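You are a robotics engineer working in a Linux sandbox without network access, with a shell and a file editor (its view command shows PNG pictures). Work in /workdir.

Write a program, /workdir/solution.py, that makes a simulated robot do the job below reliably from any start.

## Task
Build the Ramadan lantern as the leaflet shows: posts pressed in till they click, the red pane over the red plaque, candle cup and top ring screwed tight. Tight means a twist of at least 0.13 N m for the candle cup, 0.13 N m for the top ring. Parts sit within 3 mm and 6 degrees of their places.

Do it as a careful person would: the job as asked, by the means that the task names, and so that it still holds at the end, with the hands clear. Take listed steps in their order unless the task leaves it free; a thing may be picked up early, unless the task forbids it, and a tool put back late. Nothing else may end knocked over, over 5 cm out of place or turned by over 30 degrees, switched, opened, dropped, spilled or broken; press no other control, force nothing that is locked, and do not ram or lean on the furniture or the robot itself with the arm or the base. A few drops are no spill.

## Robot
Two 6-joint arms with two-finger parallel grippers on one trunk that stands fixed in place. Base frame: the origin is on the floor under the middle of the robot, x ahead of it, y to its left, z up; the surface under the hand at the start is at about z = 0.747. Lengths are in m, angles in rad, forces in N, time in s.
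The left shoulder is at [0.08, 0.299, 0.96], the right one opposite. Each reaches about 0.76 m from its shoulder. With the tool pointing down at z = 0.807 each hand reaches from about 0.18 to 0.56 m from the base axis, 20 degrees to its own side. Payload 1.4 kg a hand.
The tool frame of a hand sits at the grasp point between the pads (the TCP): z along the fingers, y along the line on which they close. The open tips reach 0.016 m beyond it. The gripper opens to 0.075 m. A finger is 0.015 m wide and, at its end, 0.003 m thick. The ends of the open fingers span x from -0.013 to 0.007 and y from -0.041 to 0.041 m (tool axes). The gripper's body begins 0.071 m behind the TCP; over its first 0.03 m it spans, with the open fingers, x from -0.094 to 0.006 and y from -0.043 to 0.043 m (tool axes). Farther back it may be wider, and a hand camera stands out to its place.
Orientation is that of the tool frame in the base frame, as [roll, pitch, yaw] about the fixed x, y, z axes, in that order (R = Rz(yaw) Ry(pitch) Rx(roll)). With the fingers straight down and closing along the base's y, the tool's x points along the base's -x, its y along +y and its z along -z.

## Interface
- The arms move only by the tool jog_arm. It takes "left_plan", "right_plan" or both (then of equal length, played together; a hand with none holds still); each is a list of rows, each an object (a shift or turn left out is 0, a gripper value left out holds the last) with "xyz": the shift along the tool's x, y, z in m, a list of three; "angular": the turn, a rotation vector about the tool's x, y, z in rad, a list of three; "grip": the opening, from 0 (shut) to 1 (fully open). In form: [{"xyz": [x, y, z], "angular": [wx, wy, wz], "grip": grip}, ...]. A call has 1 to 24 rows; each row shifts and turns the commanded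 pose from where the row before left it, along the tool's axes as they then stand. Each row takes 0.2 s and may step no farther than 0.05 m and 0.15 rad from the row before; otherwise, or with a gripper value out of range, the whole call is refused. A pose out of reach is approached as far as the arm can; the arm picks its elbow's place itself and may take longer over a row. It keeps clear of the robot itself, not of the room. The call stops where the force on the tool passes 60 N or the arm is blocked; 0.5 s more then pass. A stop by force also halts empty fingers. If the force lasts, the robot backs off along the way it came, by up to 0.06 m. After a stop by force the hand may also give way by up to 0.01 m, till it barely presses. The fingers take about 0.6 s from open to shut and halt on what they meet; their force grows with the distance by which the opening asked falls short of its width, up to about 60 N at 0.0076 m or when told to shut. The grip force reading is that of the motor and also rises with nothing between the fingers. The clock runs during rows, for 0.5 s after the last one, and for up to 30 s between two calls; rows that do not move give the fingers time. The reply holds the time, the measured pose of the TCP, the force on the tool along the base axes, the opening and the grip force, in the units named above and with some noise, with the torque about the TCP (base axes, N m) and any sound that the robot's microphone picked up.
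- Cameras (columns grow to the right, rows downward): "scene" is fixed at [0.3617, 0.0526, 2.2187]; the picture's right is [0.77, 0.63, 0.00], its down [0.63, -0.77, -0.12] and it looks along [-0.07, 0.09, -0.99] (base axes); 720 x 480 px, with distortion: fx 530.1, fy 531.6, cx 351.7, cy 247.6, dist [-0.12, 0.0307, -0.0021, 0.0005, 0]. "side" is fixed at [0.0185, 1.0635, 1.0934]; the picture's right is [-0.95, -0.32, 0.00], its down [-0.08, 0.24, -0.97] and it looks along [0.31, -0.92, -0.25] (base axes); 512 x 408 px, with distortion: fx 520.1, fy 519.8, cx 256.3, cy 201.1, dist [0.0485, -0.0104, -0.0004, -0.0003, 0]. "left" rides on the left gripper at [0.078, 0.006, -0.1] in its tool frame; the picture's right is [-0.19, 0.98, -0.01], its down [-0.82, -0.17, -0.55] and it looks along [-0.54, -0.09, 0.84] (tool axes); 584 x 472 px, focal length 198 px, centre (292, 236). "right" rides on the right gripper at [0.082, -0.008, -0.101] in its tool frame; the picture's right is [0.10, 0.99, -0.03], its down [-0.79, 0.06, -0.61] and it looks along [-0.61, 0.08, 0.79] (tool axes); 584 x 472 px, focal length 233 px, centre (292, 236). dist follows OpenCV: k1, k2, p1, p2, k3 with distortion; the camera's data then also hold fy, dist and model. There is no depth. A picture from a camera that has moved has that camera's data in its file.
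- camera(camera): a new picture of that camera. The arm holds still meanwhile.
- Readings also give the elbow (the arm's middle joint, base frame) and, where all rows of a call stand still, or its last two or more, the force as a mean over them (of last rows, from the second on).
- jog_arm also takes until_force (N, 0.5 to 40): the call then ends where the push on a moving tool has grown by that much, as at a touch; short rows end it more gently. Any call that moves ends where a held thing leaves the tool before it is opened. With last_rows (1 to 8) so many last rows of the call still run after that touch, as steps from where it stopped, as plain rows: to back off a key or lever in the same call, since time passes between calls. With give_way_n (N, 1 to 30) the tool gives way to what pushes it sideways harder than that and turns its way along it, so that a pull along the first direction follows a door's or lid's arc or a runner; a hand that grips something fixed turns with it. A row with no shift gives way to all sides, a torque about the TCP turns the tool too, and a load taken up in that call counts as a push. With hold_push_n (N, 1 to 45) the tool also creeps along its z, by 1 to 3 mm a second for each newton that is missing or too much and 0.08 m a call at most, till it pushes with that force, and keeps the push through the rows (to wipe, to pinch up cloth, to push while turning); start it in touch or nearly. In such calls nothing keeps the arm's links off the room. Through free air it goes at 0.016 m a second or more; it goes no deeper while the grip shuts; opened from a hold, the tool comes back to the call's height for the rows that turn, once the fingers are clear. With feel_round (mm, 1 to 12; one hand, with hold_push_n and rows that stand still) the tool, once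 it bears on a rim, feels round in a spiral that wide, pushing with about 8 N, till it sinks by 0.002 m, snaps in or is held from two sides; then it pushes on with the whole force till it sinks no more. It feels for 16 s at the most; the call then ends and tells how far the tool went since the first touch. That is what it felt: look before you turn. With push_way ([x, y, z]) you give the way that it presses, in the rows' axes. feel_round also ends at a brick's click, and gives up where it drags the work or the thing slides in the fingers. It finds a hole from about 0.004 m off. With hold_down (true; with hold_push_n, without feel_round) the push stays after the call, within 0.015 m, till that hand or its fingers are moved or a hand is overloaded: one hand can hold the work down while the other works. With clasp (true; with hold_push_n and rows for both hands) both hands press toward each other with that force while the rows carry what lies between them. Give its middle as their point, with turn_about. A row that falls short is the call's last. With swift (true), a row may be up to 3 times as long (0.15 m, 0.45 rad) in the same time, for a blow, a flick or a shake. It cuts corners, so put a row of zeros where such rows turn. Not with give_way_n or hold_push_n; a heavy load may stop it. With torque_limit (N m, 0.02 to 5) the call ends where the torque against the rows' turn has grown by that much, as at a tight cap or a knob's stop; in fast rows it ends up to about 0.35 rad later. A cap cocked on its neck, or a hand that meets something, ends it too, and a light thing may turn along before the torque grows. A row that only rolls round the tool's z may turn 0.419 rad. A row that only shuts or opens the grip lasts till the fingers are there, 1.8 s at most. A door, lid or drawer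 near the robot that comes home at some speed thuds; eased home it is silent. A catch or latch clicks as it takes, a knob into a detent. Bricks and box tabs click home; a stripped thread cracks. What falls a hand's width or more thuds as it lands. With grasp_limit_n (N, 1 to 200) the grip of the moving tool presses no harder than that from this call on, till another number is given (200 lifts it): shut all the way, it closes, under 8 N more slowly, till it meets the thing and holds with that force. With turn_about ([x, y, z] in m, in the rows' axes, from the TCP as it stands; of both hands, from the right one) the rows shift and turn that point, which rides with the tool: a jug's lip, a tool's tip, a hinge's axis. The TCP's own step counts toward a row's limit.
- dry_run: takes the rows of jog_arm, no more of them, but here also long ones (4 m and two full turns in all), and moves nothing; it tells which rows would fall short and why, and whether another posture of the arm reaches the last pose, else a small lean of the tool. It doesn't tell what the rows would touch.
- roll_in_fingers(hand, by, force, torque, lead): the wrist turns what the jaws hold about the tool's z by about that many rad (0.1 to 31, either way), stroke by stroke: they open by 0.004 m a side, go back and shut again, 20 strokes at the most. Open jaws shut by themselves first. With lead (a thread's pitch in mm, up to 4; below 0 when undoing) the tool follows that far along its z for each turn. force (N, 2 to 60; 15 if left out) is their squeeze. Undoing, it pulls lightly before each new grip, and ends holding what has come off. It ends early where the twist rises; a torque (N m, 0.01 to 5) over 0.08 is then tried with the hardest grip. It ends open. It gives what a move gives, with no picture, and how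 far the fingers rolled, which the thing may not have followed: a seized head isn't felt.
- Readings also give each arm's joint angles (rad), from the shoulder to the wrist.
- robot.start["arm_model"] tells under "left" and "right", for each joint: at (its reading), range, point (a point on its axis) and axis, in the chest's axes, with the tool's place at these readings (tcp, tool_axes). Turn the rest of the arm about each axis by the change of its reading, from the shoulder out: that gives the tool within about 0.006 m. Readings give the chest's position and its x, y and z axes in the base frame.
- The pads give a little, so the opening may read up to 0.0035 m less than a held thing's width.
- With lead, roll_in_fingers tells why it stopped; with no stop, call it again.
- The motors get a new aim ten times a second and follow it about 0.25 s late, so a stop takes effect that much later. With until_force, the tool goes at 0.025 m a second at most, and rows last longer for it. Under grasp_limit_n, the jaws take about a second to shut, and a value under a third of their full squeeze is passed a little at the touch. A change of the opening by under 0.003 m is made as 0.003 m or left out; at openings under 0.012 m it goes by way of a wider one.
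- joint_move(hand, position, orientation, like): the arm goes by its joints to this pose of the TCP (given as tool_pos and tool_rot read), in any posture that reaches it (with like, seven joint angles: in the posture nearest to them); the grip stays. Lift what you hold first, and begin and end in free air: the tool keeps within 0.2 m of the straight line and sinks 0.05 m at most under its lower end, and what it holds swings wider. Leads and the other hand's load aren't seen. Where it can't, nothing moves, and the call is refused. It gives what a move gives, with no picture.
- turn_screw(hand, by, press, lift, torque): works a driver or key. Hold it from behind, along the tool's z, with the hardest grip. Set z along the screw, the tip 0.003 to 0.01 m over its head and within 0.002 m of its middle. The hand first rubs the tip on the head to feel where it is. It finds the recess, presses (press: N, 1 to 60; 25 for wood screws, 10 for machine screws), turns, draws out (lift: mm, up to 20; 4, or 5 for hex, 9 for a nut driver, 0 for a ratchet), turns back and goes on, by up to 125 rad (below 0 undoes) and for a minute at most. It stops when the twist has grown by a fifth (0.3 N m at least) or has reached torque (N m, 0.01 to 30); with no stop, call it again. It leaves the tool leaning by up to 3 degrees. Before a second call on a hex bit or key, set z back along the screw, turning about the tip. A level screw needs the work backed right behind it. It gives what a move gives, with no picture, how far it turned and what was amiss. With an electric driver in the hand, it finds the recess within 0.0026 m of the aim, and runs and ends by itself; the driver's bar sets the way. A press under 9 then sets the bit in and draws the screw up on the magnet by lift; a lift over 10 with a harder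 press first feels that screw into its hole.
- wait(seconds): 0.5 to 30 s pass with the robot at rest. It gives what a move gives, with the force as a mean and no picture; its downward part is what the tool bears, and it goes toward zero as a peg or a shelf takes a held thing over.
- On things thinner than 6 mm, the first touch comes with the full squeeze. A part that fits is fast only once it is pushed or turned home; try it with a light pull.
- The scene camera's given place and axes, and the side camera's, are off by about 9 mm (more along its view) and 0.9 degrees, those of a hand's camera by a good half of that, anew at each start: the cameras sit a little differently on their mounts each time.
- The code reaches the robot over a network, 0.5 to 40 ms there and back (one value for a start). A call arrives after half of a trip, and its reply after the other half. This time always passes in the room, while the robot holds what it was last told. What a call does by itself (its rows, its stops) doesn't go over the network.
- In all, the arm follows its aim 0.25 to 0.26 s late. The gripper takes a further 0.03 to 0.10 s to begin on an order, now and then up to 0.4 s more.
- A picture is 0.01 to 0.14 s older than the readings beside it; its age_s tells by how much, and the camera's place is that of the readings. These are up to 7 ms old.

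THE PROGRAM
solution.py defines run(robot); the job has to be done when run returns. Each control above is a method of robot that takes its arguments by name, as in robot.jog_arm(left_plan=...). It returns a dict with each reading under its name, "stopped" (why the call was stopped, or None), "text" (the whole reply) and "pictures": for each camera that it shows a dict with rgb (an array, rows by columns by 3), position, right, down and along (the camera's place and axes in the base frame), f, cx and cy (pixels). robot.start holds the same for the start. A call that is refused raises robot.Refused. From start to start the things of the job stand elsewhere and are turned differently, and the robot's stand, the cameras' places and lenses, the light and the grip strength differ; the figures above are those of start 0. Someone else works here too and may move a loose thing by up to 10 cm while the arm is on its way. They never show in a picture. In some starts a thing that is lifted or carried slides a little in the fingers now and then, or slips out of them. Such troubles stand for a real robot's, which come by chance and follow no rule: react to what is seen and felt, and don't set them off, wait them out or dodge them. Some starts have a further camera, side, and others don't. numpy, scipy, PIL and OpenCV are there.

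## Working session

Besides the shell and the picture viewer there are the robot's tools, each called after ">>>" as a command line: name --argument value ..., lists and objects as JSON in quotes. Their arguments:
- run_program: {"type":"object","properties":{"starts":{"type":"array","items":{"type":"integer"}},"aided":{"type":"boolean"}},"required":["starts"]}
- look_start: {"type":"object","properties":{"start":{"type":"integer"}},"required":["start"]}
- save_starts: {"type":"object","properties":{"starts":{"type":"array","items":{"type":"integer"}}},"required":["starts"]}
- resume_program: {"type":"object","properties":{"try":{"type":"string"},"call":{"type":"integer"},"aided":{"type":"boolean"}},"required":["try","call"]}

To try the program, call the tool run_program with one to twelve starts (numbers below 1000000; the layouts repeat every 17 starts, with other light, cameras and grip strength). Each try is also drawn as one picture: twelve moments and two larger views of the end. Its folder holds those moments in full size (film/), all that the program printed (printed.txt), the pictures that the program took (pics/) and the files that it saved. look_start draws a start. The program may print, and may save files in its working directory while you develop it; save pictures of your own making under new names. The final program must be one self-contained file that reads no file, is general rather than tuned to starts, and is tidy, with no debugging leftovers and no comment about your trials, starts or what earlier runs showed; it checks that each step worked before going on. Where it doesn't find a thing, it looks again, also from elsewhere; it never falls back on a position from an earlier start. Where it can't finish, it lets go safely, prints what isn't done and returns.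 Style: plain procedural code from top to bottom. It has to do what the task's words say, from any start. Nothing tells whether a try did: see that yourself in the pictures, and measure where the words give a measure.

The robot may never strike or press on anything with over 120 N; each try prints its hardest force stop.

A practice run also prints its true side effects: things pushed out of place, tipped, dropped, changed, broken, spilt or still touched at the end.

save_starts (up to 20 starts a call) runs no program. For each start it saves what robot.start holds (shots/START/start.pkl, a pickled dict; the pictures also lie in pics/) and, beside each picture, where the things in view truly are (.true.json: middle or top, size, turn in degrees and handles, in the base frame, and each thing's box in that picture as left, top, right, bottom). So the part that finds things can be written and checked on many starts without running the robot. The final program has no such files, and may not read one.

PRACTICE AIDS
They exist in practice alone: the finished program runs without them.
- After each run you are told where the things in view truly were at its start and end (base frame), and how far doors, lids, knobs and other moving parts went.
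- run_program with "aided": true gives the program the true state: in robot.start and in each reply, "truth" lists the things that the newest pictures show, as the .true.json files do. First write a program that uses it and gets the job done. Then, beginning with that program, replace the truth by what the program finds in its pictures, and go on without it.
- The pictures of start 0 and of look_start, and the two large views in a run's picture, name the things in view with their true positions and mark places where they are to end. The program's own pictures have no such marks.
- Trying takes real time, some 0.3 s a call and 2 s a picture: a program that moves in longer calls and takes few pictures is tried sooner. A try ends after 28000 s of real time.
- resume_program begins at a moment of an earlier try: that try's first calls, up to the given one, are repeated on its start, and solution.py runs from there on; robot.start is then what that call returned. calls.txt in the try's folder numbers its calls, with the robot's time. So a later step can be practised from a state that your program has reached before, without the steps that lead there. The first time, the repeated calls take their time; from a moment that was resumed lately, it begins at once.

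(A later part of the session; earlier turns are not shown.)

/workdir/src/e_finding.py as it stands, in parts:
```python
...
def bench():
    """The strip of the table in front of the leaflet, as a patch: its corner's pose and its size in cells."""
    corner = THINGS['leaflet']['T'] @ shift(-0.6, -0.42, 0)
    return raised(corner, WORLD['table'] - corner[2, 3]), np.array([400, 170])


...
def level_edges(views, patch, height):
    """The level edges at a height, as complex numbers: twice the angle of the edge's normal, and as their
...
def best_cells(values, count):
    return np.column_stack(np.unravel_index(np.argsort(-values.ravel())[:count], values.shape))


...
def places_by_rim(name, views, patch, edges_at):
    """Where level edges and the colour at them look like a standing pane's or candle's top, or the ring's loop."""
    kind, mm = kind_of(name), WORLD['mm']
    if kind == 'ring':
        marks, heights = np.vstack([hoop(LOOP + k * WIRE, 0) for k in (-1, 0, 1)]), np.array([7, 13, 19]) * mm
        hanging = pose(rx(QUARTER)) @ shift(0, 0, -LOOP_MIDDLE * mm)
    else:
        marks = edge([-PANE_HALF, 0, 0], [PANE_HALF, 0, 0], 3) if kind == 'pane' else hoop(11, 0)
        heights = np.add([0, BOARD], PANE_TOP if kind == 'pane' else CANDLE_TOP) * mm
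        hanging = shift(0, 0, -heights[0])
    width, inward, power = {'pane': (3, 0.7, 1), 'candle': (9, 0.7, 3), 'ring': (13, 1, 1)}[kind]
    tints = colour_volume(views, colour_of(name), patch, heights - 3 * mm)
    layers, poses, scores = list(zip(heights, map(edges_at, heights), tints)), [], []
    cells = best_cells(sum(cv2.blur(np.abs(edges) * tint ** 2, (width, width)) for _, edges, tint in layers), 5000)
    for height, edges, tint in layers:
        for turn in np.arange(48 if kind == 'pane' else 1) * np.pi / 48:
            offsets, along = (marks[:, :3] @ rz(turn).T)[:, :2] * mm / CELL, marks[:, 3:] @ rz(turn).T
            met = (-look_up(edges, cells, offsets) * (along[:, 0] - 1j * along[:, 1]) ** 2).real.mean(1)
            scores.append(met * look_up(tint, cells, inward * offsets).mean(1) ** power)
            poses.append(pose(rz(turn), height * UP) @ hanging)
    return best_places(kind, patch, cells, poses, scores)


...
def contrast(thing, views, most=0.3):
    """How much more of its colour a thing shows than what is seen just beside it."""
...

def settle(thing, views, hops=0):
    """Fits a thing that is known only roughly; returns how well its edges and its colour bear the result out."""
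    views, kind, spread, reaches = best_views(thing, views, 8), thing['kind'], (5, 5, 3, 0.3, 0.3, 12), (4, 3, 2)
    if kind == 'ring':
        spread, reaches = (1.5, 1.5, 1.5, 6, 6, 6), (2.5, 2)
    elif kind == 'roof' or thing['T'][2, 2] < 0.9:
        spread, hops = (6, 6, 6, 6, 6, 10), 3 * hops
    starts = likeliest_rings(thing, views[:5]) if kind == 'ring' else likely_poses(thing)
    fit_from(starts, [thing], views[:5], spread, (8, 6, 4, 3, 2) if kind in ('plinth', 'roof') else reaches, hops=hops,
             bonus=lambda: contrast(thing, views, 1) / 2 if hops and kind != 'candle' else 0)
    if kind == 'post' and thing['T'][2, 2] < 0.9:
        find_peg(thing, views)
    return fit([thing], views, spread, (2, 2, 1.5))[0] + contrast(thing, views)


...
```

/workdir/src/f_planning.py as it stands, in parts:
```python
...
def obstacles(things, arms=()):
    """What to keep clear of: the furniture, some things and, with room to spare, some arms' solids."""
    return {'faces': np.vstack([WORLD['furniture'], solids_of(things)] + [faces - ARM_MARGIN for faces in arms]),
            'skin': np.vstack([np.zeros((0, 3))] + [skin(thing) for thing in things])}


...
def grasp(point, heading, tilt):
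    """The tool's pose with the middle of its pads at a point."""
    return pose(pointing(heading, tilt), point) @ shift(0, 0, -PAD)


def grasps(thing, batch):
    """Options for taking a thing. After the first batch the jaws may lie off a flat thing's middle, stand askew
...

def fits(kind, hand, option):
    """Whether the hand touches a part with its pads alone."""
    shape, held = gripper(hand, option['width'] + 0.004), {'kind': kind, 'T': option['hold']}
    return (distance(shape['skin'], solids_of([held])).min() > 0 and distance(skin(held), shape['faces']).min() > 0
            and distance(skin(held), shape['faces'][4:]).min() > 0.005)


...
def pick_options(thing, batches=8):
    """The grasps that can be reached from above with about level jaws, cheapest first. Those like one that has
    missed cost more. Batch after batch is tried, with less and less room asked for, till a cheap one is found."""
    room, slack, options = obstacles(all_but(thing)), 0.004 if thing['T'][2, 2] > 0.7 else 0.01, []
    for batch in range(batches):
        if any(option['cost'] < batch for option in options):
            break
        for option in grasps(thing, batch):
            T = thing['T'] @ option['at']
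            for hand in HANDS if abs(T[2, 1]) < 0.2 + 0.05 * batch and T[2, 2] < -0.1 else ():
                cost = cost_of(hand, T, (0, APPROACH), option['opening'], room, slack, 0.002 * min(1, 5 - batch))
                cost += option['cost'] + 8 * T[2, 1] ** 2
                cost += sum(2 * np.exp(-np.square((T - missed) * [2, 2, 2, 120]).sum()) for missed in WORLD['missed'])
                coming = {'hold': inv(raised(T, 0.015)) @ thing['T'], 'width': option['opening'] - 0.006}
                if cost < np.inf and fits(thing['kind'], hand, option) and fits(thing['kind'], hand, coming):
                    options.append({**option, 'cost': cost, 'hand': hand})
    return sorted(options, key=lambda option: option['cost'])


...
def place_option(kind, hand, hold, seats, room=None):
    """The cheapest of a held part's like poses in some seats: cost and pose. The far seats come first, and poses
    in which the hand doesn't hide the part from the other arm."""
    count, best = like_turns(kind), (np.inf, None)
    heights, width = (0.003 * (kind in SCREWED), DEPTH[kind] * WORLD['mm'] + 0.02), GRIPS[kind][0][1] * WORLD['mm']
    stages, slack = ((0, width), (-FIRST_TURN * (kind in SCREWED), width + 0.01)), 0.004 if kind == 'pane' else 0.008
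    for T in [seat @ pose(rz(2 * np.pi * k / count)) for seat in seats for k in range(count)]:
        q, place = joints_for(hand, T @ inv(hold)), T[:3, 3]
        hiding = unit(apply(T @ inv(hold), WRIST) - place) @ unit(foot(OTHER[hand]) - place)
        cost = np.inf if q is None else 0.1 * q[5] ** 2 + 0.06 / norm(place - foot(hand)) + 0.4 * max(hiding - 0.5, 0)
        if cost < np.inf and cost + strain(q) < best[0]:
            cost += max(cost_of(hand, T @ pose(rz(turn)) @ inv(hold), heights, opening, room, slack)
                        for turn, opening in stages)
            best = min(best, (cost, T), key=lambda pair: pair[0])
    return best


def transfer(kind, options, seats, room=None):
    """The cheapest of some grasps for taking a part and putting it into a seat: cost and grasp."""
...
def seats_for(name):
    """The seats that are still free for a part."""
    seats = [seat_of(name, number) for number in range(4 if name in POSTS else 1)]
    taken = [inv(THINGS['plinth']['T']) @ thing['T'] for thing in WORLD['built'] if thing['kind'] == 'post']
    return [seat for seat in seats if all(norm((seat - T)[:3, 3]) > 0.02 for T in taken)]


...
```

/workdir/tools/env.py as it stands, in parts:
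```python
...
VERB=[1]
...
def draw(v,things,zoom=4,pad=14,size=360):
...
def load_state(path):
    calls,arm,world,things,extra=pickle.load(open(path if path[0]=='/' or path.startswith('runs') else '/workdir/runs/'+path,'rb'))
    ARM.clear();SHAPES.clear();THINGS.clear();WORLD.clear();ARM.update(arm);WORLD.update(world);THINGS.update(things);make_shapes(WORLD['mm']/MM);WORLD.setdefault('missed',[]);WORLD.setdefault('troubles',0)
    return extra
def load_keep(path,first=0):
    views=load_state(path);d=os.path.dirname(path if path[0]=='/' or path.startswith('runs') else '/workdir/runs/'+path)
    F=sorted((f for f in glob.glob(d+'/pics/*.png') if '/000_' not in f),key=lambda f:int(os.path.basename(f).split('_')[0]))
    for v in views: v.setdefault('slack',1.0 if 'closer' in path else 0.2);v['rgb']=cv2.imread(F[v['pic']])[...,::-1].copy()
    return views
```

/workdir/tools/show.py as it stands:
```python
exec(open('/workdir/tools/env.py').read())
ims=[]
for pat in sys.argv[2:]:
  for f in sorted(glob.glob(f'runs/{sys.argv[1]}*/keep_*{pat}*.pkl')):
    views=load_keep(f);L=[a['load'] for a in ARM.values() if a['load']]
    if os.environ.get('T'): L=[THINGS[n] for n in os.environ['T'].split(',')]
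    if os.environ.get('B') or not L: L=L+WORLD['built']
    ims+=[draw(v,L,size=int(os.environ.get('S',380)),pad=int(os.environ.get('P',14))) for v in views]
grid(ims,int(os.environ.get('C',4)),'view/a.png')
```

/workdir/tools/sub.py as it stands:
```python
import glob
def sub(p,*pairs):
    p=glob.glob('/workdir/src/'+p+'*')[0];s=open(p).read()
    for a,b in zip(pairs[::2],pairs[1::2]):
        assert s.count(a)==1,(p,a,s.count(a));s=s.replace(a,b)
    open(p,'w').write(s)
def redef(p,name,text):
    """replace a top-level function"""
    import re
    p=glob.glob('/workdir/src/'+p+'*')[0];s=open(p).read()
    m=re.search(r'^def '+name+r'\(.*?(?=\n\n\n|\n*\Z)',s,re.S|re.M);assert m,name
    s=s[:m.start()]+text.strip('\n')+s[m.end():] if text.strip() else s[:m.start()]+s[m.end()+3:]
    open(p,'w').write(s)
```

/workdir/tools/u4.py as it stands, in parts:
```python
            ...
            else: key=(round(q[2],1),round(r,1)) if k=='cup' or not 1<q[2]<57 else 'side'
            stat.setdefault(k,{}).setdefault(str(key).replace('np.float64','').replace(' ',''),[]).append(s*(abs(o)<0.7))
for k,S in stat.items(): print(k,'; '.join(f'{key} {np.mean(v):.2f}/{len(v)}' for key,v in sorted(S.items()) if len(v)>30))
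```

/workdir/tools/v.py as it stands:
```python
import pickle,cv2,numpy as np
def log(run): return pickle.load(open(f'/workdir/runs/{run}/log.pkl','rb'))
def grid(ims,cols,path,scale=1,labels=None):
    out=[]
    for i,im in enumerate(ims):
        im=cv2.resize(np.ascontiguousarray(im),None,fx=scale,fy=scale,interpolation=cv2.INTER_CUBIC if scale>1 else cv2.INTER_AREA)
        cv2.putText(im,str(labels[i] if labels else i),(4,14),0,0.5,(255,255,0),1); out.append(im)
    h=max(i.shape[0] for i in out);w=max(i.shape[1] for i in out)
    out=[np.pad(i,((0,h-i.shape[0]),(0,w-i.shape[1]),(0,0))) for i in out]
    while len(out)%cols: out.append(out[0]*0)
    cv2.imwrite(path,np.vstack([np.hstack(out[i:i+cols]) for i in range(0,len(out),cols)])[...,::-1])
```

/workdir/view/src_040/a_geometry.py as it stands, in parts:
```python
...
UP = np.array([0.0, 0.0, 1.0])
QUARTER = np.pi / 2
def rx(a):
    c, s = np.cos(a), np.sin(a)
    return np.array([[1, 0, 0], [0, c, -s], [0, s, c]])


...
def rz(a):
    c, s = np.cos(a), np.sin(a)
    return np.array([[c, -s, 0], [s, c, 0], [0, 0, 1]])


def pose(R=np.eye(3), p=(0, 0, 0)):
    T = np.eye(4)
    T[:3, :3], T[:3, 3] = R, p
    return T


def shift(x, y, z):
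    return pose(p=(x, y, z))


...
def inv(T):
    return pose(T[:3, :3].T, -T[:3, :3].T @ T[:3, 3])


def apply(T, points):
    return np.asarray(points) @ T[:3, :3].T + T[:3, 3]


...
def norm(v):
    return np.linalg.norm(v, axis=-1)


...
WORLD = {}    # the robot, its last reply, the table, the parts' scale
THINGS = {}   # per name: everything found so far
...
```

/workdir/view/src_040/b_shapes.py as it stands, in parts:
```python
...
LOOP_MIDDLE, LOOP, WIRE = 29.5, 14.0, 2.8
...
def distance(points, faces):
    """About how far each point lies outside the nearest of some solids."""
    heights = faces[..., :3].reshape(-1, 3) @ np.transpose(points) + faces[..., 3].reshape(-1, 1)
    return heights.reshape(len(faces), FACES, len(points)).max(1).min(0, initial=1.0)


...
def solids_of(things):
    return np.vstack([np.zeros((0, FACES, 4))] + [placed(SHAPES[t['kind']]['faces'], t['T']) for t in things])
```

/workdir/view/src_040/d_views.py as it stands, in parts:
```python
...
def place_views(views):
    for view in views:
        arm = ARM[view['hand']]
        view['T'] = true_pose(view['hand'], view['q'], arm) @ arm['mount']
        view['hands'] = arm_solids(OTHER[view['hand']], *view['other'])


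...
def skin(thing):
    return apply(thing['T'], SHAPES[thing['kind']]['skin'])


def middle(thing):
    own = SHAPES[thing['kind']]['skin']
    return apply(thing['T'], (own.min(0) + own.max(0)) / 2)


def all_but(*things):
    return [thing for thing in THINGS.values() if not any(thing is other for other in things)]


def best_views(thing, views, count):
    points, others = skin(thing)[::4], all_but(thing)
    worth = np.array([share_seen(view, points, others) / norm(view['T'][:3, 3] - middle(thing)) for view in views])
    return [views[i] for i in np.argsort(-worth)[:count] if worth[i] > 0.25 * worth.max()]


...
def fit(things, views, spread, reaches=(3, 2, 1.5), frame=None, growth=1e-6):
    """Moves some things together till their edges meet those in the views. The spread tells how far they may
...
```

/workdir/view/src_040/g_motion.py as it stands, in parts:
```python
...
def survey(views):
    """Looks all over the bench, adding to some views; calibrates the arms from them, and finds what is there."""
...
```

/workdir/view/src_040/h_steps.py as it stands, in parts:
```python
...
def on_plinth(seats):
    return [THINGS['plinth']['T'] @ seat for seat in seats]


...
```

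View /workdir/view/a.png

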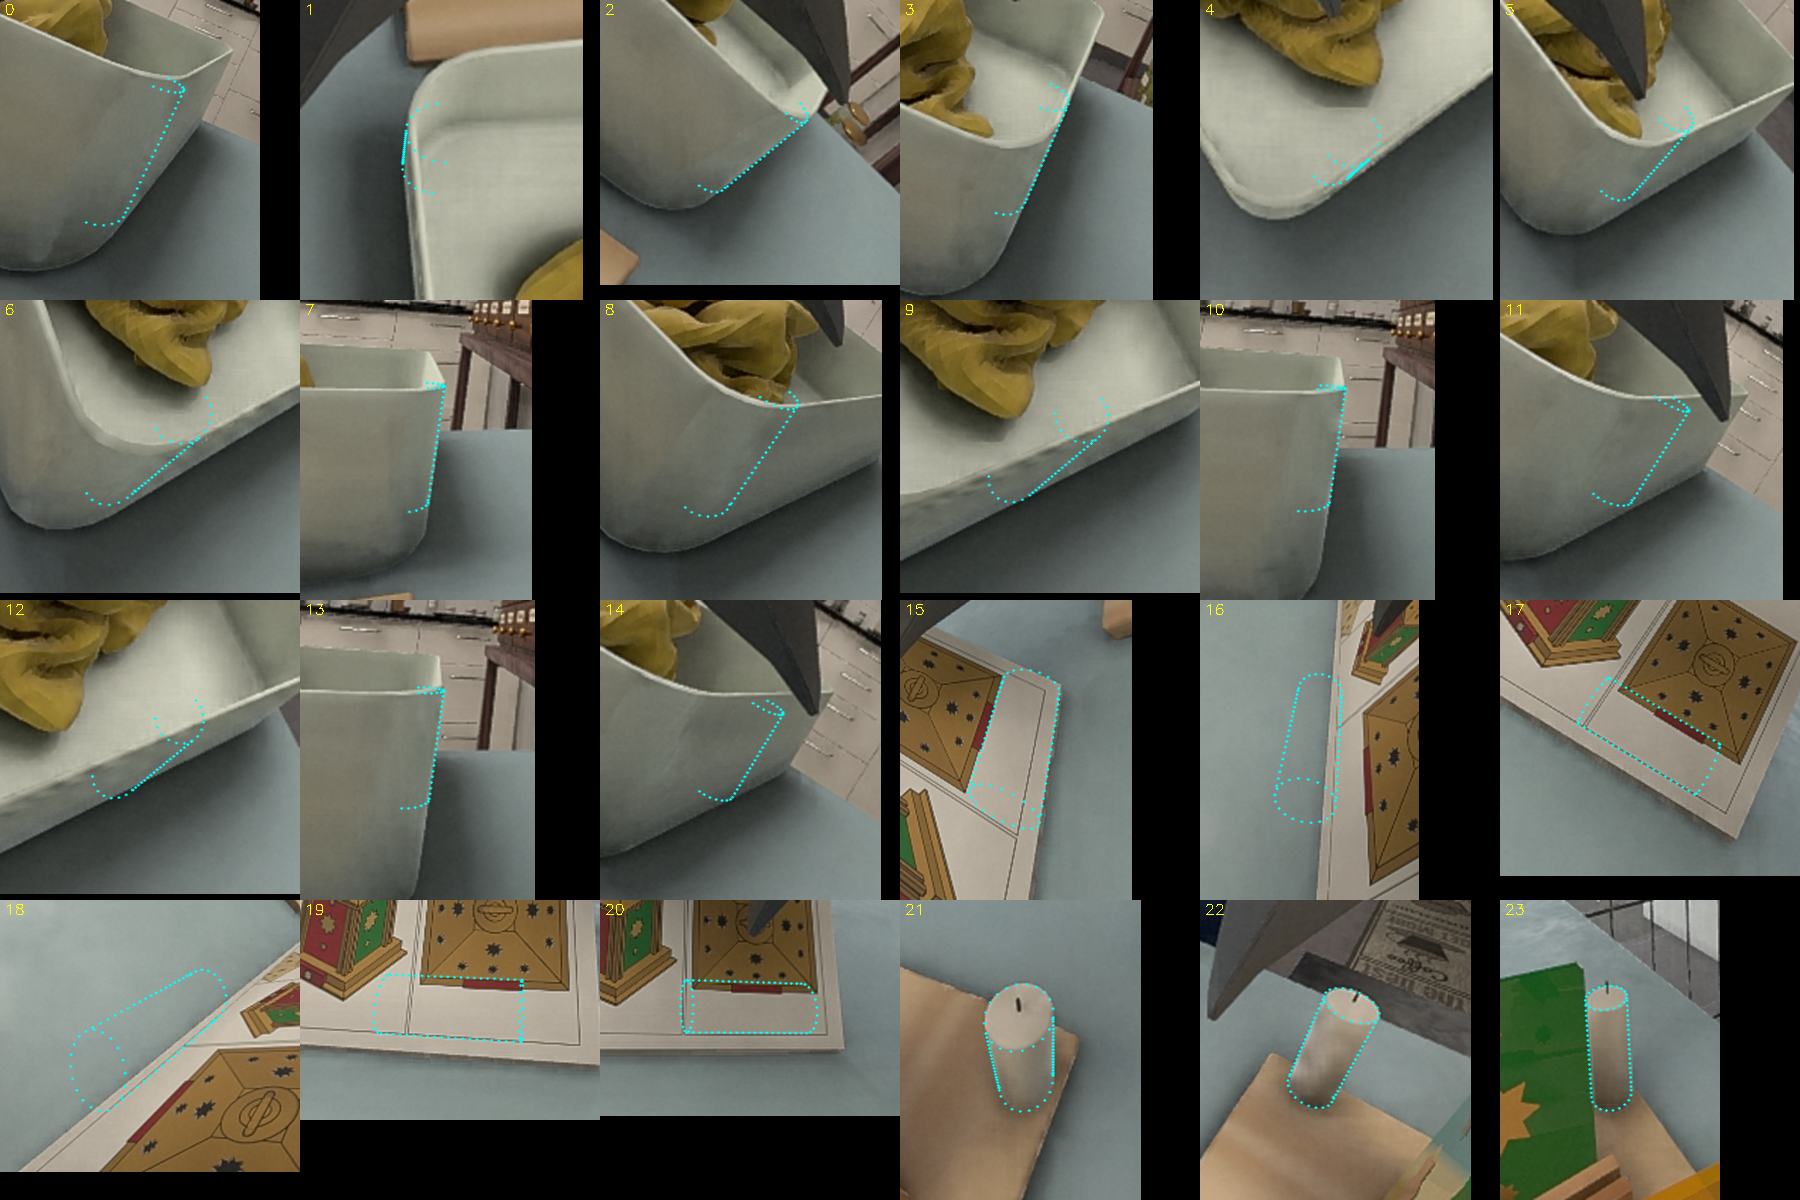

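```bash
cd /workdir && cat > tools/w5.py <<'E'
exec(open('/workdir/tools/env.py').read())
VERB[0]=0
for d in sys.argv[1:]:
    F=sorted(glob.glob(f"{d}/keep_*closercandle.pkl"))
    if not F or not glob.glob(d+'/keep_*survey.pkl'): continue
    load_state(F[-1]); true=middle(THINGS['candle'])
    views=load_keep(glob.glob(d+'/keep_*survey.pkl')[0]);load_state(d+'/state_survey.pkl');place_views(views)
    for n in ('candle','cup','ring'): THINGS.pop(n,None)
    edges_at = cache(lambda height: level_edges(views, bench(), height))
    out=[]
    for T in places_by_rim('candle',views,bench(),edges_at):
        t={'name':'candle','kind':'candle','T':T}; s=settle(t,views)
        out.append(f"{'*' if norm(middle(t)-true)<0.012 else ''}{s:.2f}/{contrast(t,best_views(t,views,8)):.2f}/{(distance(skin(t),WORLD['furniture'])<-0.004).mean():.2f}")
    print(d[5:],(true*1000).round(),out,flush=True)
    if os.environ.get('SHOW'):
        t={'name':'candle','kind':'candle','T':shift(*true-[0,0,0.029])}; print(settle(t,views), apply(inv(bench()[0]),true))
        grid([draw(v,[t],size=300,pad=40) for v in best_views(t,views,12)],6,'view/a.png')
E
SHOW=1 python3 tools/w5.py runs/040_start100; (python3 tools/w5.py runs/040_start10[1-9] runs/040_start11* > view/w5a.txt & python3 tools/w5.py runs/037_start* > view/w5b.txt; wait; cat view/w5a.txt view/w5b.txt)
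```

```text
040_start100 [ 424. -455.  787.] ['0.74/0.01/0.34', '0.17/0.02/0.24', '0.14/0.00/0.00', '0.15/0.04/0.24']
0.9579996736113556 [1.08 0.37 0.04]
040_start101 [ 537. -225.  778.] ['*1.05/0.18/0.00', '0.71/0.07/0.22', '0.11/0.04/0.24', '0.13/0.03/0.01']
040_start102 [ 401. -131.  781.] ['*1.16/0.26/0.00', '0.14/0.00/0.00', '0.10/-0.03/0.00', '0.36/0.02/0.17']
040_start103 [ 575. -263.  786.] ['*1.03/0.17/0.00', '0.24/0.07/0.00', '0.18/0.06/0.44', '0.22/0.08/0.41']
040_start104 [ 563. -291.  779.] ['*1.01/0.13/0.00', '0.71/0.02/0.35', '0.27/0.08/0.37', '0.39/0.13/0.00']
040_start105 [582.  86. 779.] ['*0.86/0.12/0.00', '0.27/0.07/0.22', '0.29/0.11/0.00', '0.56/0.10/0.23']
040_start106 [750. 227. 784.] ['*0.87/0.11/0.00', '0.36/0.08/0.00', '0.15/0.05/0.00', '0.14/-0.01/0.14']
040_start107 [ 455. -402.  779.] ['*1.11/0.20/0.00', '0.19/0.04/0.00', '0.16/-0.03/0.00', '0.23/0.07/0.00']
040_start108 [533. 242. 791.] ['*0.93/0.11/0.13', '0.35/0.01/0.15', '0.21/0.01/0.09', '0.62/-0.02/0.22']
040_start109 [ 557. -190.  779.] ['*0.93/0.08/0.00', '0.29/0.05/0.35', '0.16/0.02/0.18', '0.19/0.03/0.24']
040_start110 [620. 237. 803.] ['*0.94/0.09/0.00', '0.21/0.06/0.13', '0.44/0.06/0.22', '0.32/0.02/0.00']
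040_start111 [677. 171. 789.] ['*0.97/0.11/0.00', '*0.97/0.10/0.00', '0.46/0.04/0.23', '0.25/0.02/0.00']
037_start63 [ 644. -311.  783.] ['*0.95/0.14/0.00', '*0.94/0.13/0.00', '0.13/0.05/0.00', '-0.60/-0.18/0.34']
037_start64 [ 552. -260.  772.] ['*0.87/0.10/0.00', '0.25/0.02/0.66', '0.15/0.00/0.00', '0.25/0.04/0.24']
037_start65 [ 498. -170.  766.] ['*0.99/0.15/0.00', '0.23/0.06/0.24', '0.20/0.05/0.45', '0.14/0.04/0.33']
037_start66 [ 433. -450.  781.] ['0.19/0.05/0.00', '0.22/0.06/0.24', '0.16/0.06/0.24', '0.16/0.07/0.00']
037_start67 [ 515. -244.  772.] ['*0.86/0.07/0.00', '0.17/-0.02/0.37', '0.17/0.01/0.24', '0.15/0.05/0.00']
037_start68 [ 391. -136.  778.] ['*1.12/0.24/0.00', '0.24/0.09/0.00', '0.09/-0.03/0.00', '0.07/-0.01/0.00']
037_start69 [ 557. -277.  783.] ['*0.82/0.01/0.00', '0.33/0.03/0.01', '0.17/0.04/0.42', '0.19/0.02/0.37']
037_start70 [ 552. -306.  777.] ['*0.87/0.05/0.00', '0.14/-0.01/0.00', '0.18/0.06/0.31', '0.14/-0.00/0.00']
037_start72 [754. 223. 782.] ['*0.80/0.12/0.00', '0.34/0.04/0.00', '*0.83/0.12/0.00', '0.15/0.02/0.00']
037_start77 [680. 189. 793.] ['*0.92/0.10/0.00', '0.27/0.03/0.00', '0.38/0.01/0.17', '0.39/0.01/0.18']
037_start79 [ 421. -344.  785.] ['*0.95/0.24/0.00', '0.13/0.01/0.24', '0.26/-0.00/0.04', '0.26/0.06/0.53']
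037_start88 [582.  83. 781.] ['*1.01/0.14/0.00', '0.94/0.28/0.49', '1.02/0.30/0.34', '0.52/0.18/0.22']
```

View /workdir/view/a.png

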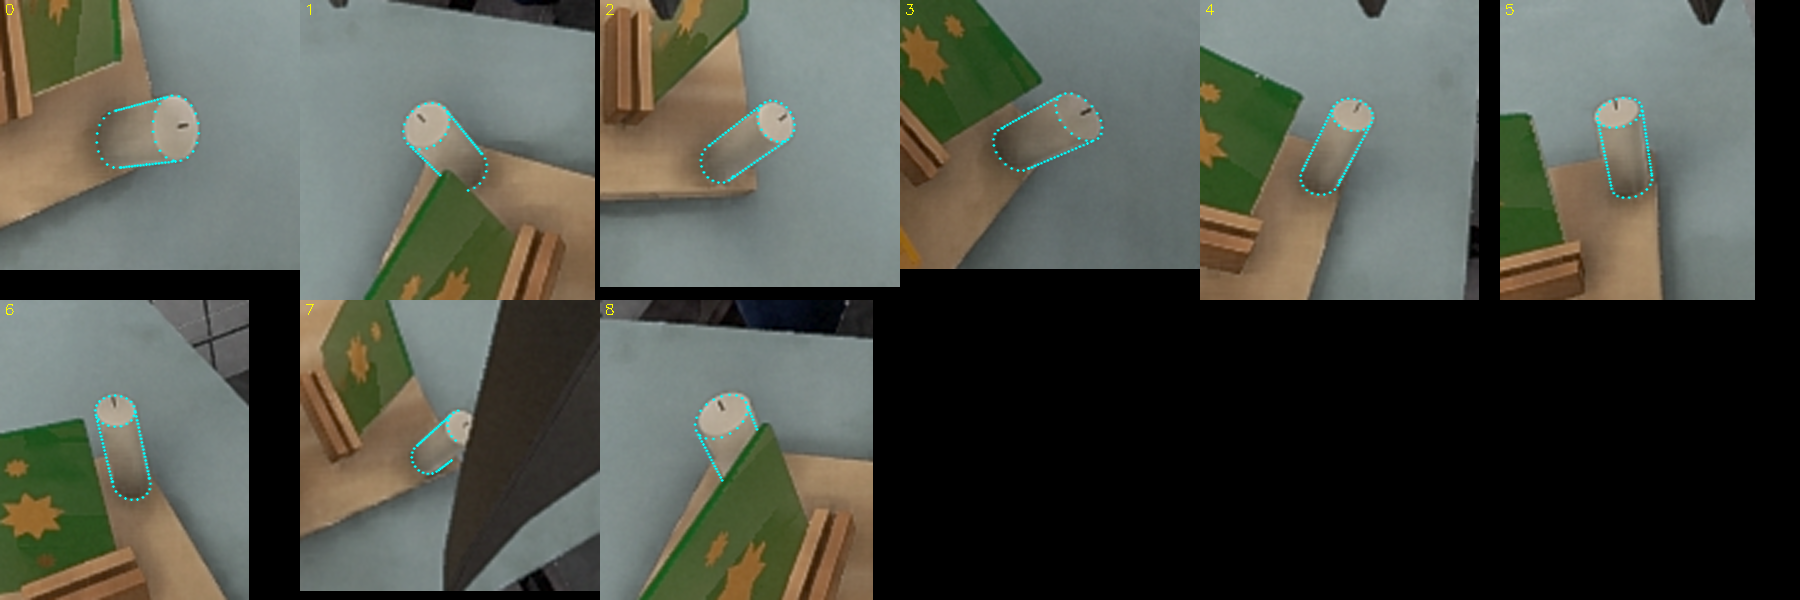

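```bash
cd /workdir && python3 - <<'E'
import sys; sys.path.insert(0,'/workdir/tools')
from sub import *
sub('e_',"""    width, inward, power = {'pane': (3, 0.7, 1), 'candle': (9, 0.7, 3), 'ring': (13, 1, 1)}[kind]
""","""    width, inward, power = {'pane': (3, 0.7, 1), 'candle': (9, 0.7, 2), 'ring': (13, 1, 1)}[kind]
""","""    cells = best_cells(sum(cv2.blur(np.abs(edges) * tint ** 2, (width, width)) for _, edges, tint in layers), 5000)
""","""    cells = best_cells(sum(cv2.blur(np.abs(edges) * tint ** 2, (width, width)) for _, edges, tint in layers),
                       5000 if kind == 'pane' else 30000)
""")
E
(python3 tools/w5.py runs/040_start1* > view/w5a.txt & python3 tools/w5.py runs/037_start* > view/w5b.txt; wait; cat view/w5a.txt view/w5b.txt)
```

```text
040_start100 [ 424. -455.  787.] ['*0.96/0.09/0.00', '0.75/0.00/0.33', '0.17/0.02/0.24', '0.36/-0.00/0.30']
040_start101 [ 537. -225.  778.] ['*1.05/0.18/0.00', '0.71/0.07/0.22', '0.11/0.04/0.24', '0.13/0.03/0.01']
040_start102 [ 401. -131.  781.] ['*1.16/0.26/0.00', '0.14/0.00/0.00', '0.30/0.03/0.00', '0.29/-0.02/0.00']
040_start103 [ 575. -263.  786.] ['*1.03/0.17/0.00', '0.24/0.07/0.00', '0.18/0.06/0.44', '0.22/0.08/0.41']
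040_start104 [ 563. -291.  779.] ['*1.01/0.13/0.00', '0.62/0.03/0.33', '0.60/0.03/0.20', '0.70/0.01/0.35']
040_start105 [582.  86. 779.] ['*0.86/0.12/0.00', '0.27/0.07/0.22', '0.29/0.11/0.00', '0.28/-0.00/0.32']
040_start106 [750. 227. 784.] ['*0.87/0.11/0.00', '0.36/0.08/0.00', '*0.87/0.11/0.00', '0.18/0.08/0.00']
040_start107 [ 455. -402.  779.] ['*1.11/0.20/0.00', '0.39/-0.01/0.18', '0.33/0.01/0.14', '0.29/0.01/0.00']
040_start108 [533. 242. 791.] ['*0.93/0.11/0.13', '0.48/0.10/0.00', '0.15/0.01/0.35', '0.47/0.15/0.22']
040_start109 [ 557. -190.  779.] ['*0.93/0.08/0.00', '0.29/0.05/0.35', '0.16/0.02/0.18', '0.31/-0.03/0.41']
040_start110 [620. 237. 803.] ['*0.94/0.09/0.00', '0.44/0.06/0.22', '0.47/0.06/0.00', '0.32/0.02/0.00']
040_start111 [677. 171. 789.] ['*0.97/0.11/0.00', '*0.97/0.10/0.00', '0.46/0.04/0.23', '0.25/0.02/0.00']
037_start63 [ 644. -311.  783.] ['*0.95/0.14/0.00', '*0.94/0.13/0.00', '0.13/0.05/0.00', '-0.60/-0.18/0.34']
037_start64 [ 552. -260.  772.] ['*0.87/0.10/0.00', '0.25/0.02/0.66', '0.18/0.01/0.00', '0.17/0.01/0.00']
037_start65 [ 498. -170.  766.] ['*0.99/0.15/0.00', '0.17/0.07/0.00', '0.23/0.06/0.24', '0.16/0.06/0.00']
037_start66 [ 433. -450.  781.] ['*0.95/0.11/0.00', '0.18/0.04/0.24', '0.19/0.05/0.00', '0.16/0.07/0.00']
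037_start67 [ 515. -244.  772.] ['*0.86/0.07/0.00', '0.27/0.02/0.07', '0.17/-0.02/0.37', '0.14/0.05/0.00']
037_start68 [ 391. -136.  778.] ['*1.12/0.24/0.00', '0.24/0.09/0.00', '0.12/-0.02/0.00', '0.07/-0.01/0.00']
037_start69 [ 557. -277.  783.] ['*0.82/0.01/0.00', '0.27/0.02/0.00', '0.13/-0.08/0.05', '0.16/0.06/0.00']
037_start70 [ 552. -306.  777.] ['*0.87/0.05/0.00', '0.31/0.04/0.60', '0.24/0.00/0.00', '0.18/0.06/0.31']
037_start72 [754. 223. 782.] ['*0.80/0.12/0.00', '0.34/0.04/0.00', '0.13/0.07/0.00', '0.17/0.07/0.00']
037_start77 [680. 189. 793.] ['*0.92/0.10/0.00', '*0.92/0.10/0.00', '0.21/0.09/0.00', '0.36/0.03/0.23']
037_start79 [ 421. -344.  785.] ['*0.95/0.24/0.00', '-0.05/0.00/0.76', '0.13/0.03/0.24', '0.45/-0.01/0.10']
037_start88 [582.  83. 781.] ['*1.01/0.14/0.00', '1.02/0.30/0.34', '0.40/0.09/0.23', '0.52/0.18/0.22']
```

```bash
cd /workdir && python3 - <<'E'
import sys; sys.path.insert(0,'/workdir/tools')
from sub import *
sub('e_',"""    return fit([thing], views, spread, (2, 2, 1.5))[0] + contrast(thing, views)
""","""    score = fit([thing], views, spread, (2, 2, 1.5))[0] + contrast(thing, views)
    return score - 2 * share_sunk(thing) if kind == 'candle' else score
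""","""def settle(thing,""",'''def share_sunk(thing):
    """How much of a thing would be within the furniture or the leaflet, whose white is the candle's."""
    solids = np.vstack([WORLD['furniture'], solids_of([THINGS['leaflet']])])
    return (distance(skin(thing) + 0.008 * UP, solids) < -0.002).mean()


def settle(thing,''')
E
(python3 tools/w5.py runs/040_start1* > view/w5a.txt & python3 tools/w5.py runs/037_start* > view/w5b.txt; wait; cat view/w5a.txt view/w5b.txt | cut -c1-75); python3 - <<'E'
exec(open('/workdir/tools/env.py').read())
for f in sorted(glob.glob('runs/03[67]*/keep_*closercandle.pkl')+glob.glob('runs/040*/keep_*closercandle.pkl')):
    load_state(f); s=share_sunk(THINGS['candle'])
    if s>0: print(f,round(s,2),THINGS['candle']['T'][2,3]-WORLD['table'])
E
T=ring P=110 S=440 C=4 python3 tools/show.py 040_start110 0933_closerring 0936_pregrasp 0957_closerring 0960_pregrasp
```

```text
040_start100 [ 424. -455.  787.] ['*0.96/0.09/0.00', '0.06/0.00/0.33', '-0.
040_start101 [ 537. -225.  778.] ['*1.05/0.18/0.00', '0.26/0.07/0.22', '-0.
040_start102 [ 401. -131.  781.] ['*1.16/0.26/0.00', '0.14/0.00/0.00', '0.3
040_start103 [ 575. -263.  786.] ['*1.03/0.17/0.00', '-0.25/0.07/0.00', '-0
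040_start104 [ 563. -291.  779.] ['*1.01/0.13/0.00', '0.00/0.03/0.33', '0.1
040_start105 [582.  86. 779.] ['*0.86/0.12/0.00', '-0.02/0.07/0.22', '0.29/
040_start106 [750. 227. 784.] ['*0.87/0.11/0.00', '0.36/0.08/0.00', '*0.87/
040_start107 [ 455. -402.  779.] ['*1.11/0.20/0.00', '0.13/-0.01/0.18', '0.
040_start108 [533. 242. 791.] ['*0.93/0.11/0.13', '0.48/0.10/0.00', '-0.58/
040_start109 [ 557. -190.  779.] ['*0.93/0.08/0.00', '-0.71/0.05/0.35', '-0
040_start110 [620. 237. 803.] ['*0.94/0.09/0.00', '0.08/0.06/0.22', '0.47/0
040_start111 [677. 171. 789.] ['*0.97/0.11/0.00', '*0.97/0.10/0.00', '0.17/
037_start63 [ 644. -311.  783.] ['*0.95/0.14/0.00', '*0.94/0.13/0.00', '0.1
037_start64 [ 552. -260.  772.] ['*0.87/0.10/0.00', '-1.07/0.02/0.66', '0.1
037_start65 [ 498. -170.  766.] ['*0.99/0.15/0.00', '0.17/0.07/0.00', '-0.4
037_start66 [ 433. -450.  781.] ['*0.95/0.11/0.00', '-0.40/0.04/0.24', '0.0
037_start67 [ 515. -244.  772.] ['*0.86/0.07/0.00', '0.19/0.02/0.07', '-0.8
037_start68 [ 391. -136.  778.] ['*1.12/0.24/0.00', '0.24/0.09/0.00', '0.12
037_start69 [ 557. -277.  783.] ['*0.82/0.01/0.00', '-0.18/0.02/0.00', '0.0
037_start70 [ 552. -306.  777.] ['*0.87/0.05/0.00', '-0.85/0.04/0.60', '0.2
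037_start72 [754. 223. 782.] ['*0.80/0.12/0.00', '0.34/0.04/0.00', '0.13/0.
037_start77 [680. 189. 793.] ['*0.92/0.10/0.00', '*0.92/0.10/0.00', '0.21/0
037_start79 [ 421. -344.  785.] ['*0.95/0.24/0.00', '-1.56/0.00/0.76', '-0.
037_start88 [582.  83. 781.] ['*1.01/0.14/0.00', '0.04/0.30/0.34', '0.11/0.
runs/040_start100/keep_0289_closercandle.pkl 0.49 0.013588185048405643
runs/040_start100/keep_0295_closercandle.pkl 0.43 0.022340207168123016
runs/040_start100/keep_0301_closercandle.pkl 0.46 0.018489129569160823
runs/040_start100/keep_0321_closercandle.pkl 0.46 0.012934716960761317
runs/040_start100/keep_0340_closercandle.pkl 0.38 0.007874092195349292
```

View /workdir/view/a.png

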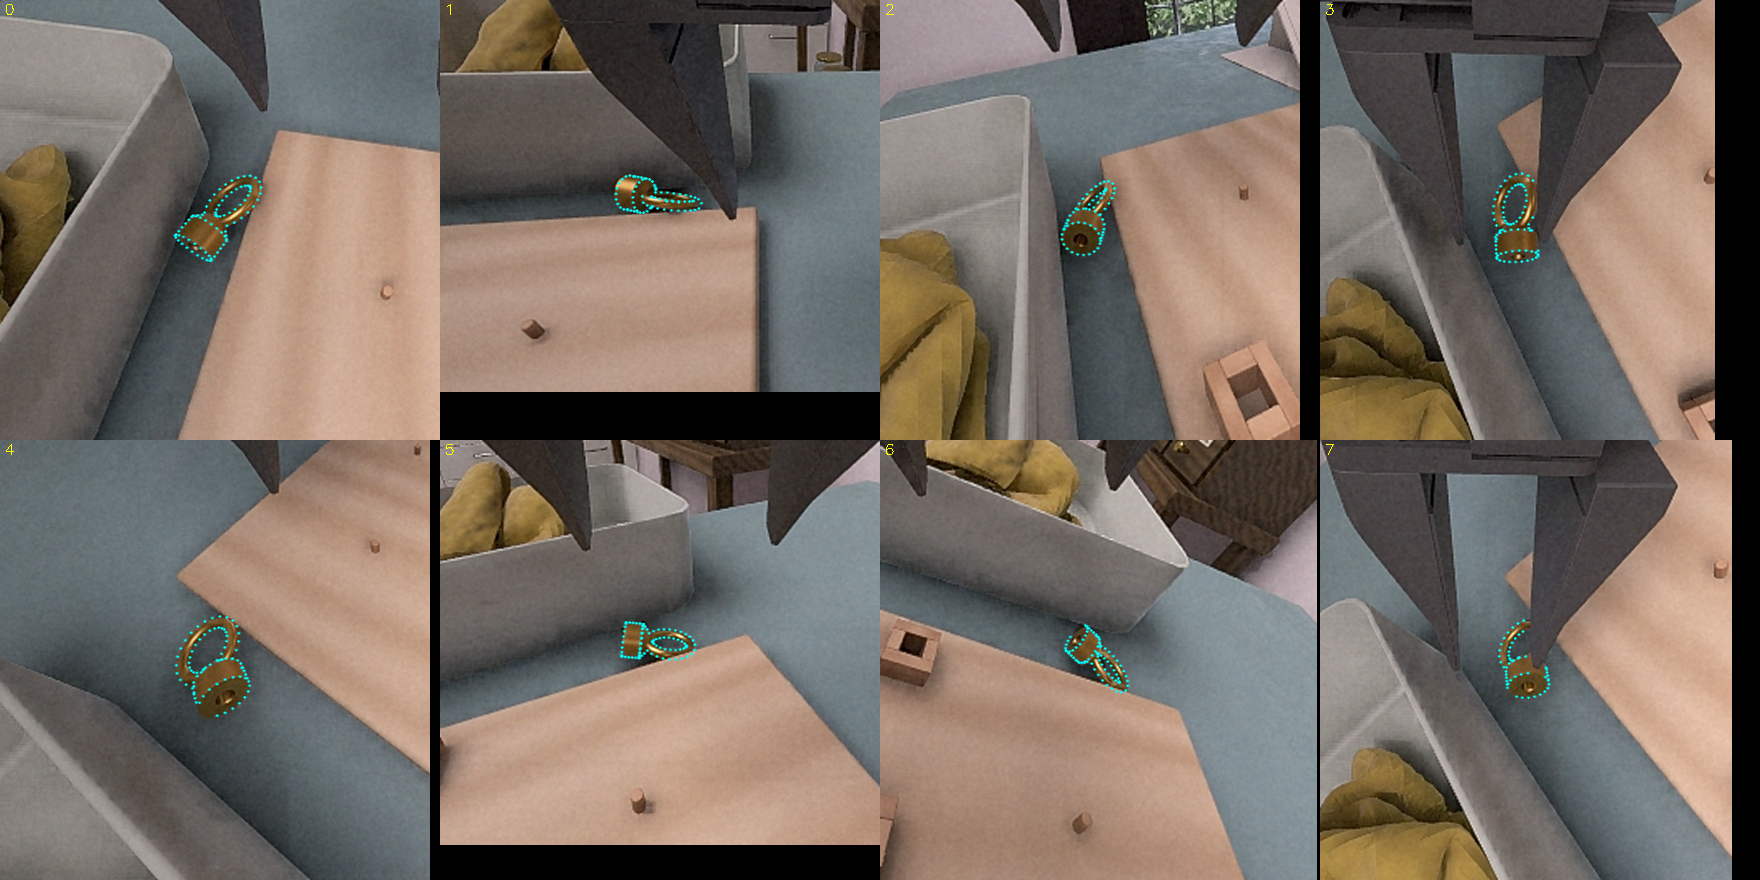

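```bash
cd /workdir && sed -n '/^def grasps/,/^def fits/p' src/f_planning.py && python3 - <<'E'
import sys; sys.path.insert(0,'/workdir/tools')
from sub import *
sub('f_','''def fits(kind, hand, option):''','''def end_grasps():
    """Options for taking the ring by its two ends, to get it out of a narrow place."""
    length = (LOOP_MIDDLE + LOOP + WIRE) * WORLD['mm']
    for heading, side, shallow in product(np.arange(48) * np.pi / 24, (-QUARTER, QUARTER), (0, 0.002)):
        G = pose(rz(heading) @ rx(side), length / 2 * UP) @ grasp(shallow * UP, 0, 0)
        yield {'cost': 2 + 60 * shallow, 'at': G, 'hold': inv(G), 'width': length, 'opening': length + 0.014}


def fits(kind, hand, option):''',
'''        for option in grasps(thing, batch):
''','''        for option in [*grasps(thing, batch), *(end_grasps() if thing['kind'] == 'ring' and batch == 1 else ())]:
''',
'''    for T in [seat @ pose(rz(2 * np.pi * k / count)) for seat in seats for k in range(count)]:
''','''    for T in [seat @ pose(rz(2 * np.pi * k / count)) for seat in seats for k in range(count) if abs(hold[1, 2]) < 0.7]:
''')
E
cat > tools/w6.py <<'E'
exec(open('/workdir/tools/env.py').read())
for d in sys.argv[1:]:
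  for f in sorted(glob.glob(d+'/keep_*closerring.pkl'))[:3]:
    load_state(f); t=THINGS['ring']
    if t.get('gone') or len(WORLD['built'])<12: continue
    WORLD['missed']=[]; seats=on_plinth(seats_for('ring')); t0=time.time(); O=pick_options(t)
    cost,o=transfer('ring',O,seats,obstacles(all_but(t)))
    ends=[x['cost'] for x in O if x['width']>0.04]; nuts=[x['cost'] for x in O if x['width']<0.04]
    s=int(d.split('start')[1])
    print(s%17,f[5:-15],round(cost,2),o and (o['hand'],round(o['width'],3),round(o['cost'],2),(t['T']@o['at'])[:3,2]),'ends',np.round(ends[:1],2),'nut',np.round(nuts[:1],2),round(time.time()-t0),flush=True)
E
(python3 tools/w6.py runs/040_start1* > view/w5a.txt & python3 tools/w6.py runs/036_start* runs/037_start6[3-7] > view/w5b.txt; wait; cat view/w5a.txt view/w5b.txt | sort -n | sed 's/np.float64//g;s/array//')
```

```text
def grasps(thing, batch):
    """Options for taking a thing. After the first batch the jaws may lie off a flat thing's middle, stand askew
    to it, open less or lie lower."""
    kind, mm = thing['kind'], WORLD['mm']
    if batch:
        ways = np.random.default_rng(batch).uniform([0, -1.5, -10, -1.2, 0.008, -len(GRIPS[kind])],
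                                                    [2 * np.pi, 2.4, 30, 1.2, 0.015, len(GRIPS[kind])], (4000, 6))
        ways[:, 3] -= np.clip(ways[:, 3], -0.4, 0.4)
        ways = np.maximum(ways, [0, -9, 0, -9, 0, 0])
    else:
        count = SYMMETRY[kind] if kind in ('post', 'pane') else 24
        ways = product(bearing(thing['T'][2]) + np.arange(count) * 2 * np.pi / count, TILTS, [0], [0],
                       [0.012 if kind == 'pane' else 0.016], range(1 + (kind in LONG)))
    for heading, tilt, back, skew, spare, site in ways:
        height, width = GRIPS[kind][int(site)]
        shallow = (back / 6 * (width > 10) + 2 * (thing['T'][2, 2] < 0.7)) * MM
        flat = width < 10 or kind == 'post'
        back = 0 if width > 10 else back if kind == 'pane' else LOOP - 3
        skew *= flat * (1 if kind == 'ring' else 0.6)
        heading -= wrap(heading, 2 * np.pi / SYMMETRY[kind]) if flat else 0
        point = rz(heading) @ [-back * np.sign(tilt), 0, height + min(0.15 * back, 2)] * mm
        G = grasp(point, heading, tilt) @ shift(0, 0, -min(shallow, 0.005))
        oddness = 3 * abs(skew) + 0.01 * back + 60 * (0.016 - spare + shallow) + 0.7 * int(site)
        yield {'cost': 0.5 * (tilt - 0.25) ** 2 + oddness, 'at': about(point, rz(skew)) @ G, 'hold': inv(G),
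               'width': width * mm, 'opening': width * mm + spare + (0.011 if kind == 'post' else 0.025) * abs(skew)}


def fits(kind, hand, option):
0 036_start51/keep_0881 1.92 ('left', (0.021), (0.86), ([-0.08,  0.21, -0.97])) ends [] nut [0.86] 2
1 036_start52/keep_1148 4.02 ('left', (0.023), (2.62), ([-0.1 , -0.35, -0.93])) ends [3.85] nut [1.34] 1
1 036_start52/keep_1176 2.68 ('left', (0.023), (1.62), ([-0.09,  0.37, -0.92])) ends [9.02] nut [1.18] 1
1 040_start103/keep_0837 4.34 ('left', (0.023), (1.34), ([-0.01, -0.01, -1.  ])) ends [] nut [1.34] 1
1 040_start103/keep_0872 2.07 ('left', (0.023), (0.93), ([-0.47, -0.14, -0.87])) ends [] nut [0.93] 0
2 036_start53/keep_0916 2.73 ('left', (0.022), (1.63), ([ 0.27,  0.42, -0.87])) ends [] nut [1.44] 2
2 036_start53/keep_0945 2.1 ('left', (0.022), (1.18), ([ 0.02, -0.25, -0.97])) ends [] nut [1.18] 2
2 040_start104/keep_0763 2.81 ('left', (0.022), (1.7), ([ 0.27,  0.42, -0.87])) ends [] nut [1.7] 1
3 036_start71/keep_0986 2.58 ('left', (0.022), (1.48), ([-0.39,  0.06, -0.92])) ends [] nut [1.48] 1
3 040_start105/keep_0844 1.91 ('left', (0.022), (0.82), ([-0.39,  0.05, -0.92])) ends [] nut [0.82] 0
4 036_start55/keep_1015 2.95 ('left', (0.021), (1.8), ([ 0.7 ,  0.25, -0.67])) ends [] nut [1.21] 1
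5 036_start56/keep_0863 5.21 ('left', (0.021), (3.42), ([-0.22,  0.32, -0.92])) ends [] nut [2.4] 3
5 036_start56/keep_0895 2.22 ('right', (0.021), (1.21), ([-0.24,  0.07, -0.97])) ends [] nut [1.21] 1
5 040_start107/keep_0818 4.41 ('left', (0.021), (3.14), ([ 0.07,  0.74, -0.67])) ends [] nut [2.] 4
6 036_start57/keep_0903 1.82 ('left', (0.023), (0.68), ([ 0.49, -0.01, -0.87])) ends [] nut [0.68] 0
6 040_start108/keep_0802 2.28 ('left', (0.023), (1.14), ([ 0.49, -0.02, -0.87])) ends [] nut [1.14] 2
7 036_start58/keep_0790 5.05 ('left', (0.023), (2.05), ([ 0.23, -0.1 , -0.97])) ends [] nut [2.05] 2
7 036_start58/keep_0817 2.23 ('left', (0.023), (1.22), ([ 0.04, -0.24, -0.97])) ends [8.8] nut [1.22] 2
8 036_start59/keep_0873 5.21 ('left', (0.023), (4.24), ([-0.5 ,  0.14, -0.86])) ends [5.72] nut [4.24] 3
8 040_start110/keep_0933 11.99 ('left', (0.023), (11.01), ([-0.4 ,  0.24, -0.88])) ends [] nut [9.83] 6
8 040_start110/keep_0957 17.69 ('left', (0.023), (14.69), ([-0.26,  0.47, -0.84])) ends [] nut [14.69] 4
8 040_start110/keep_0977 inf None ends [] nut [] 3
9 040_start111/keep_0875 2.35 ('left', (0.022), (1.25), ([ 0.13, -0.37, -0.92])) ends [] nut [1.25] 1
10 036_start61/keep_0799 1.88 ('left', (0.023), (0.68), ([ 0.19, -0.47, -0.86])) ends [] nut [0.68] 0
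10 036_start61/keep_0828 1.92 ('right', (0.023), (0.91), ([-0.17,  0.32, -0.93])) ends [] nut [0.91] 0
11 036_start62/keep_0926 4.56 ('left', (0.023), (1.56), ([-0.02,  0.01, -1.  ])) ends [] nut [1.56] 1
11 036_start62/keep_0953 2.47 ('right', (0.023), (1.43), ([-0.26,  0.02, -0.97])) ends [] nut [1.39] 1
12 037_start63/keep_0807 2.41 ('left', (0.021), (1.37), ([ 0.04, -0.38, -0.92])) ends [] nut [1.35] 1
13 037_start64/keep_0871 2.55 ('left', (0.021), (1.25), ([-0.24, -0.15, -0.96])) ends [] nut [1.08] 1
14 037_start65/keep_0836 2.54 ('left', (0.021), (1.51), ([-0.1 ,  0.67, -0.74])) ends [] nut [1.51] 1
15 037_start66/keep_0890 3.31 ('left', (0.022), (1.99), ([ 0.45, -0.59, -0.67])) ends [] nut [1.48] 2
15 040_start100/keep_0951 2.63 ('left', (0.022), (1.7), ([ 0.59, -0.56, -0.58])) ends [] nut [1.39] 2
16 037_start67/keep_0823 1.91 ('left', (0.022), (0.84), ([-0.15,  0.36, -0.92])) ends [] nut [0.84] 0
16 040_start101/keep_0812 2.57 ('left', (0.023), (1.58), ([-0.1 ,  0.38, -0.92])) ends [] nut [1.55] 1
```

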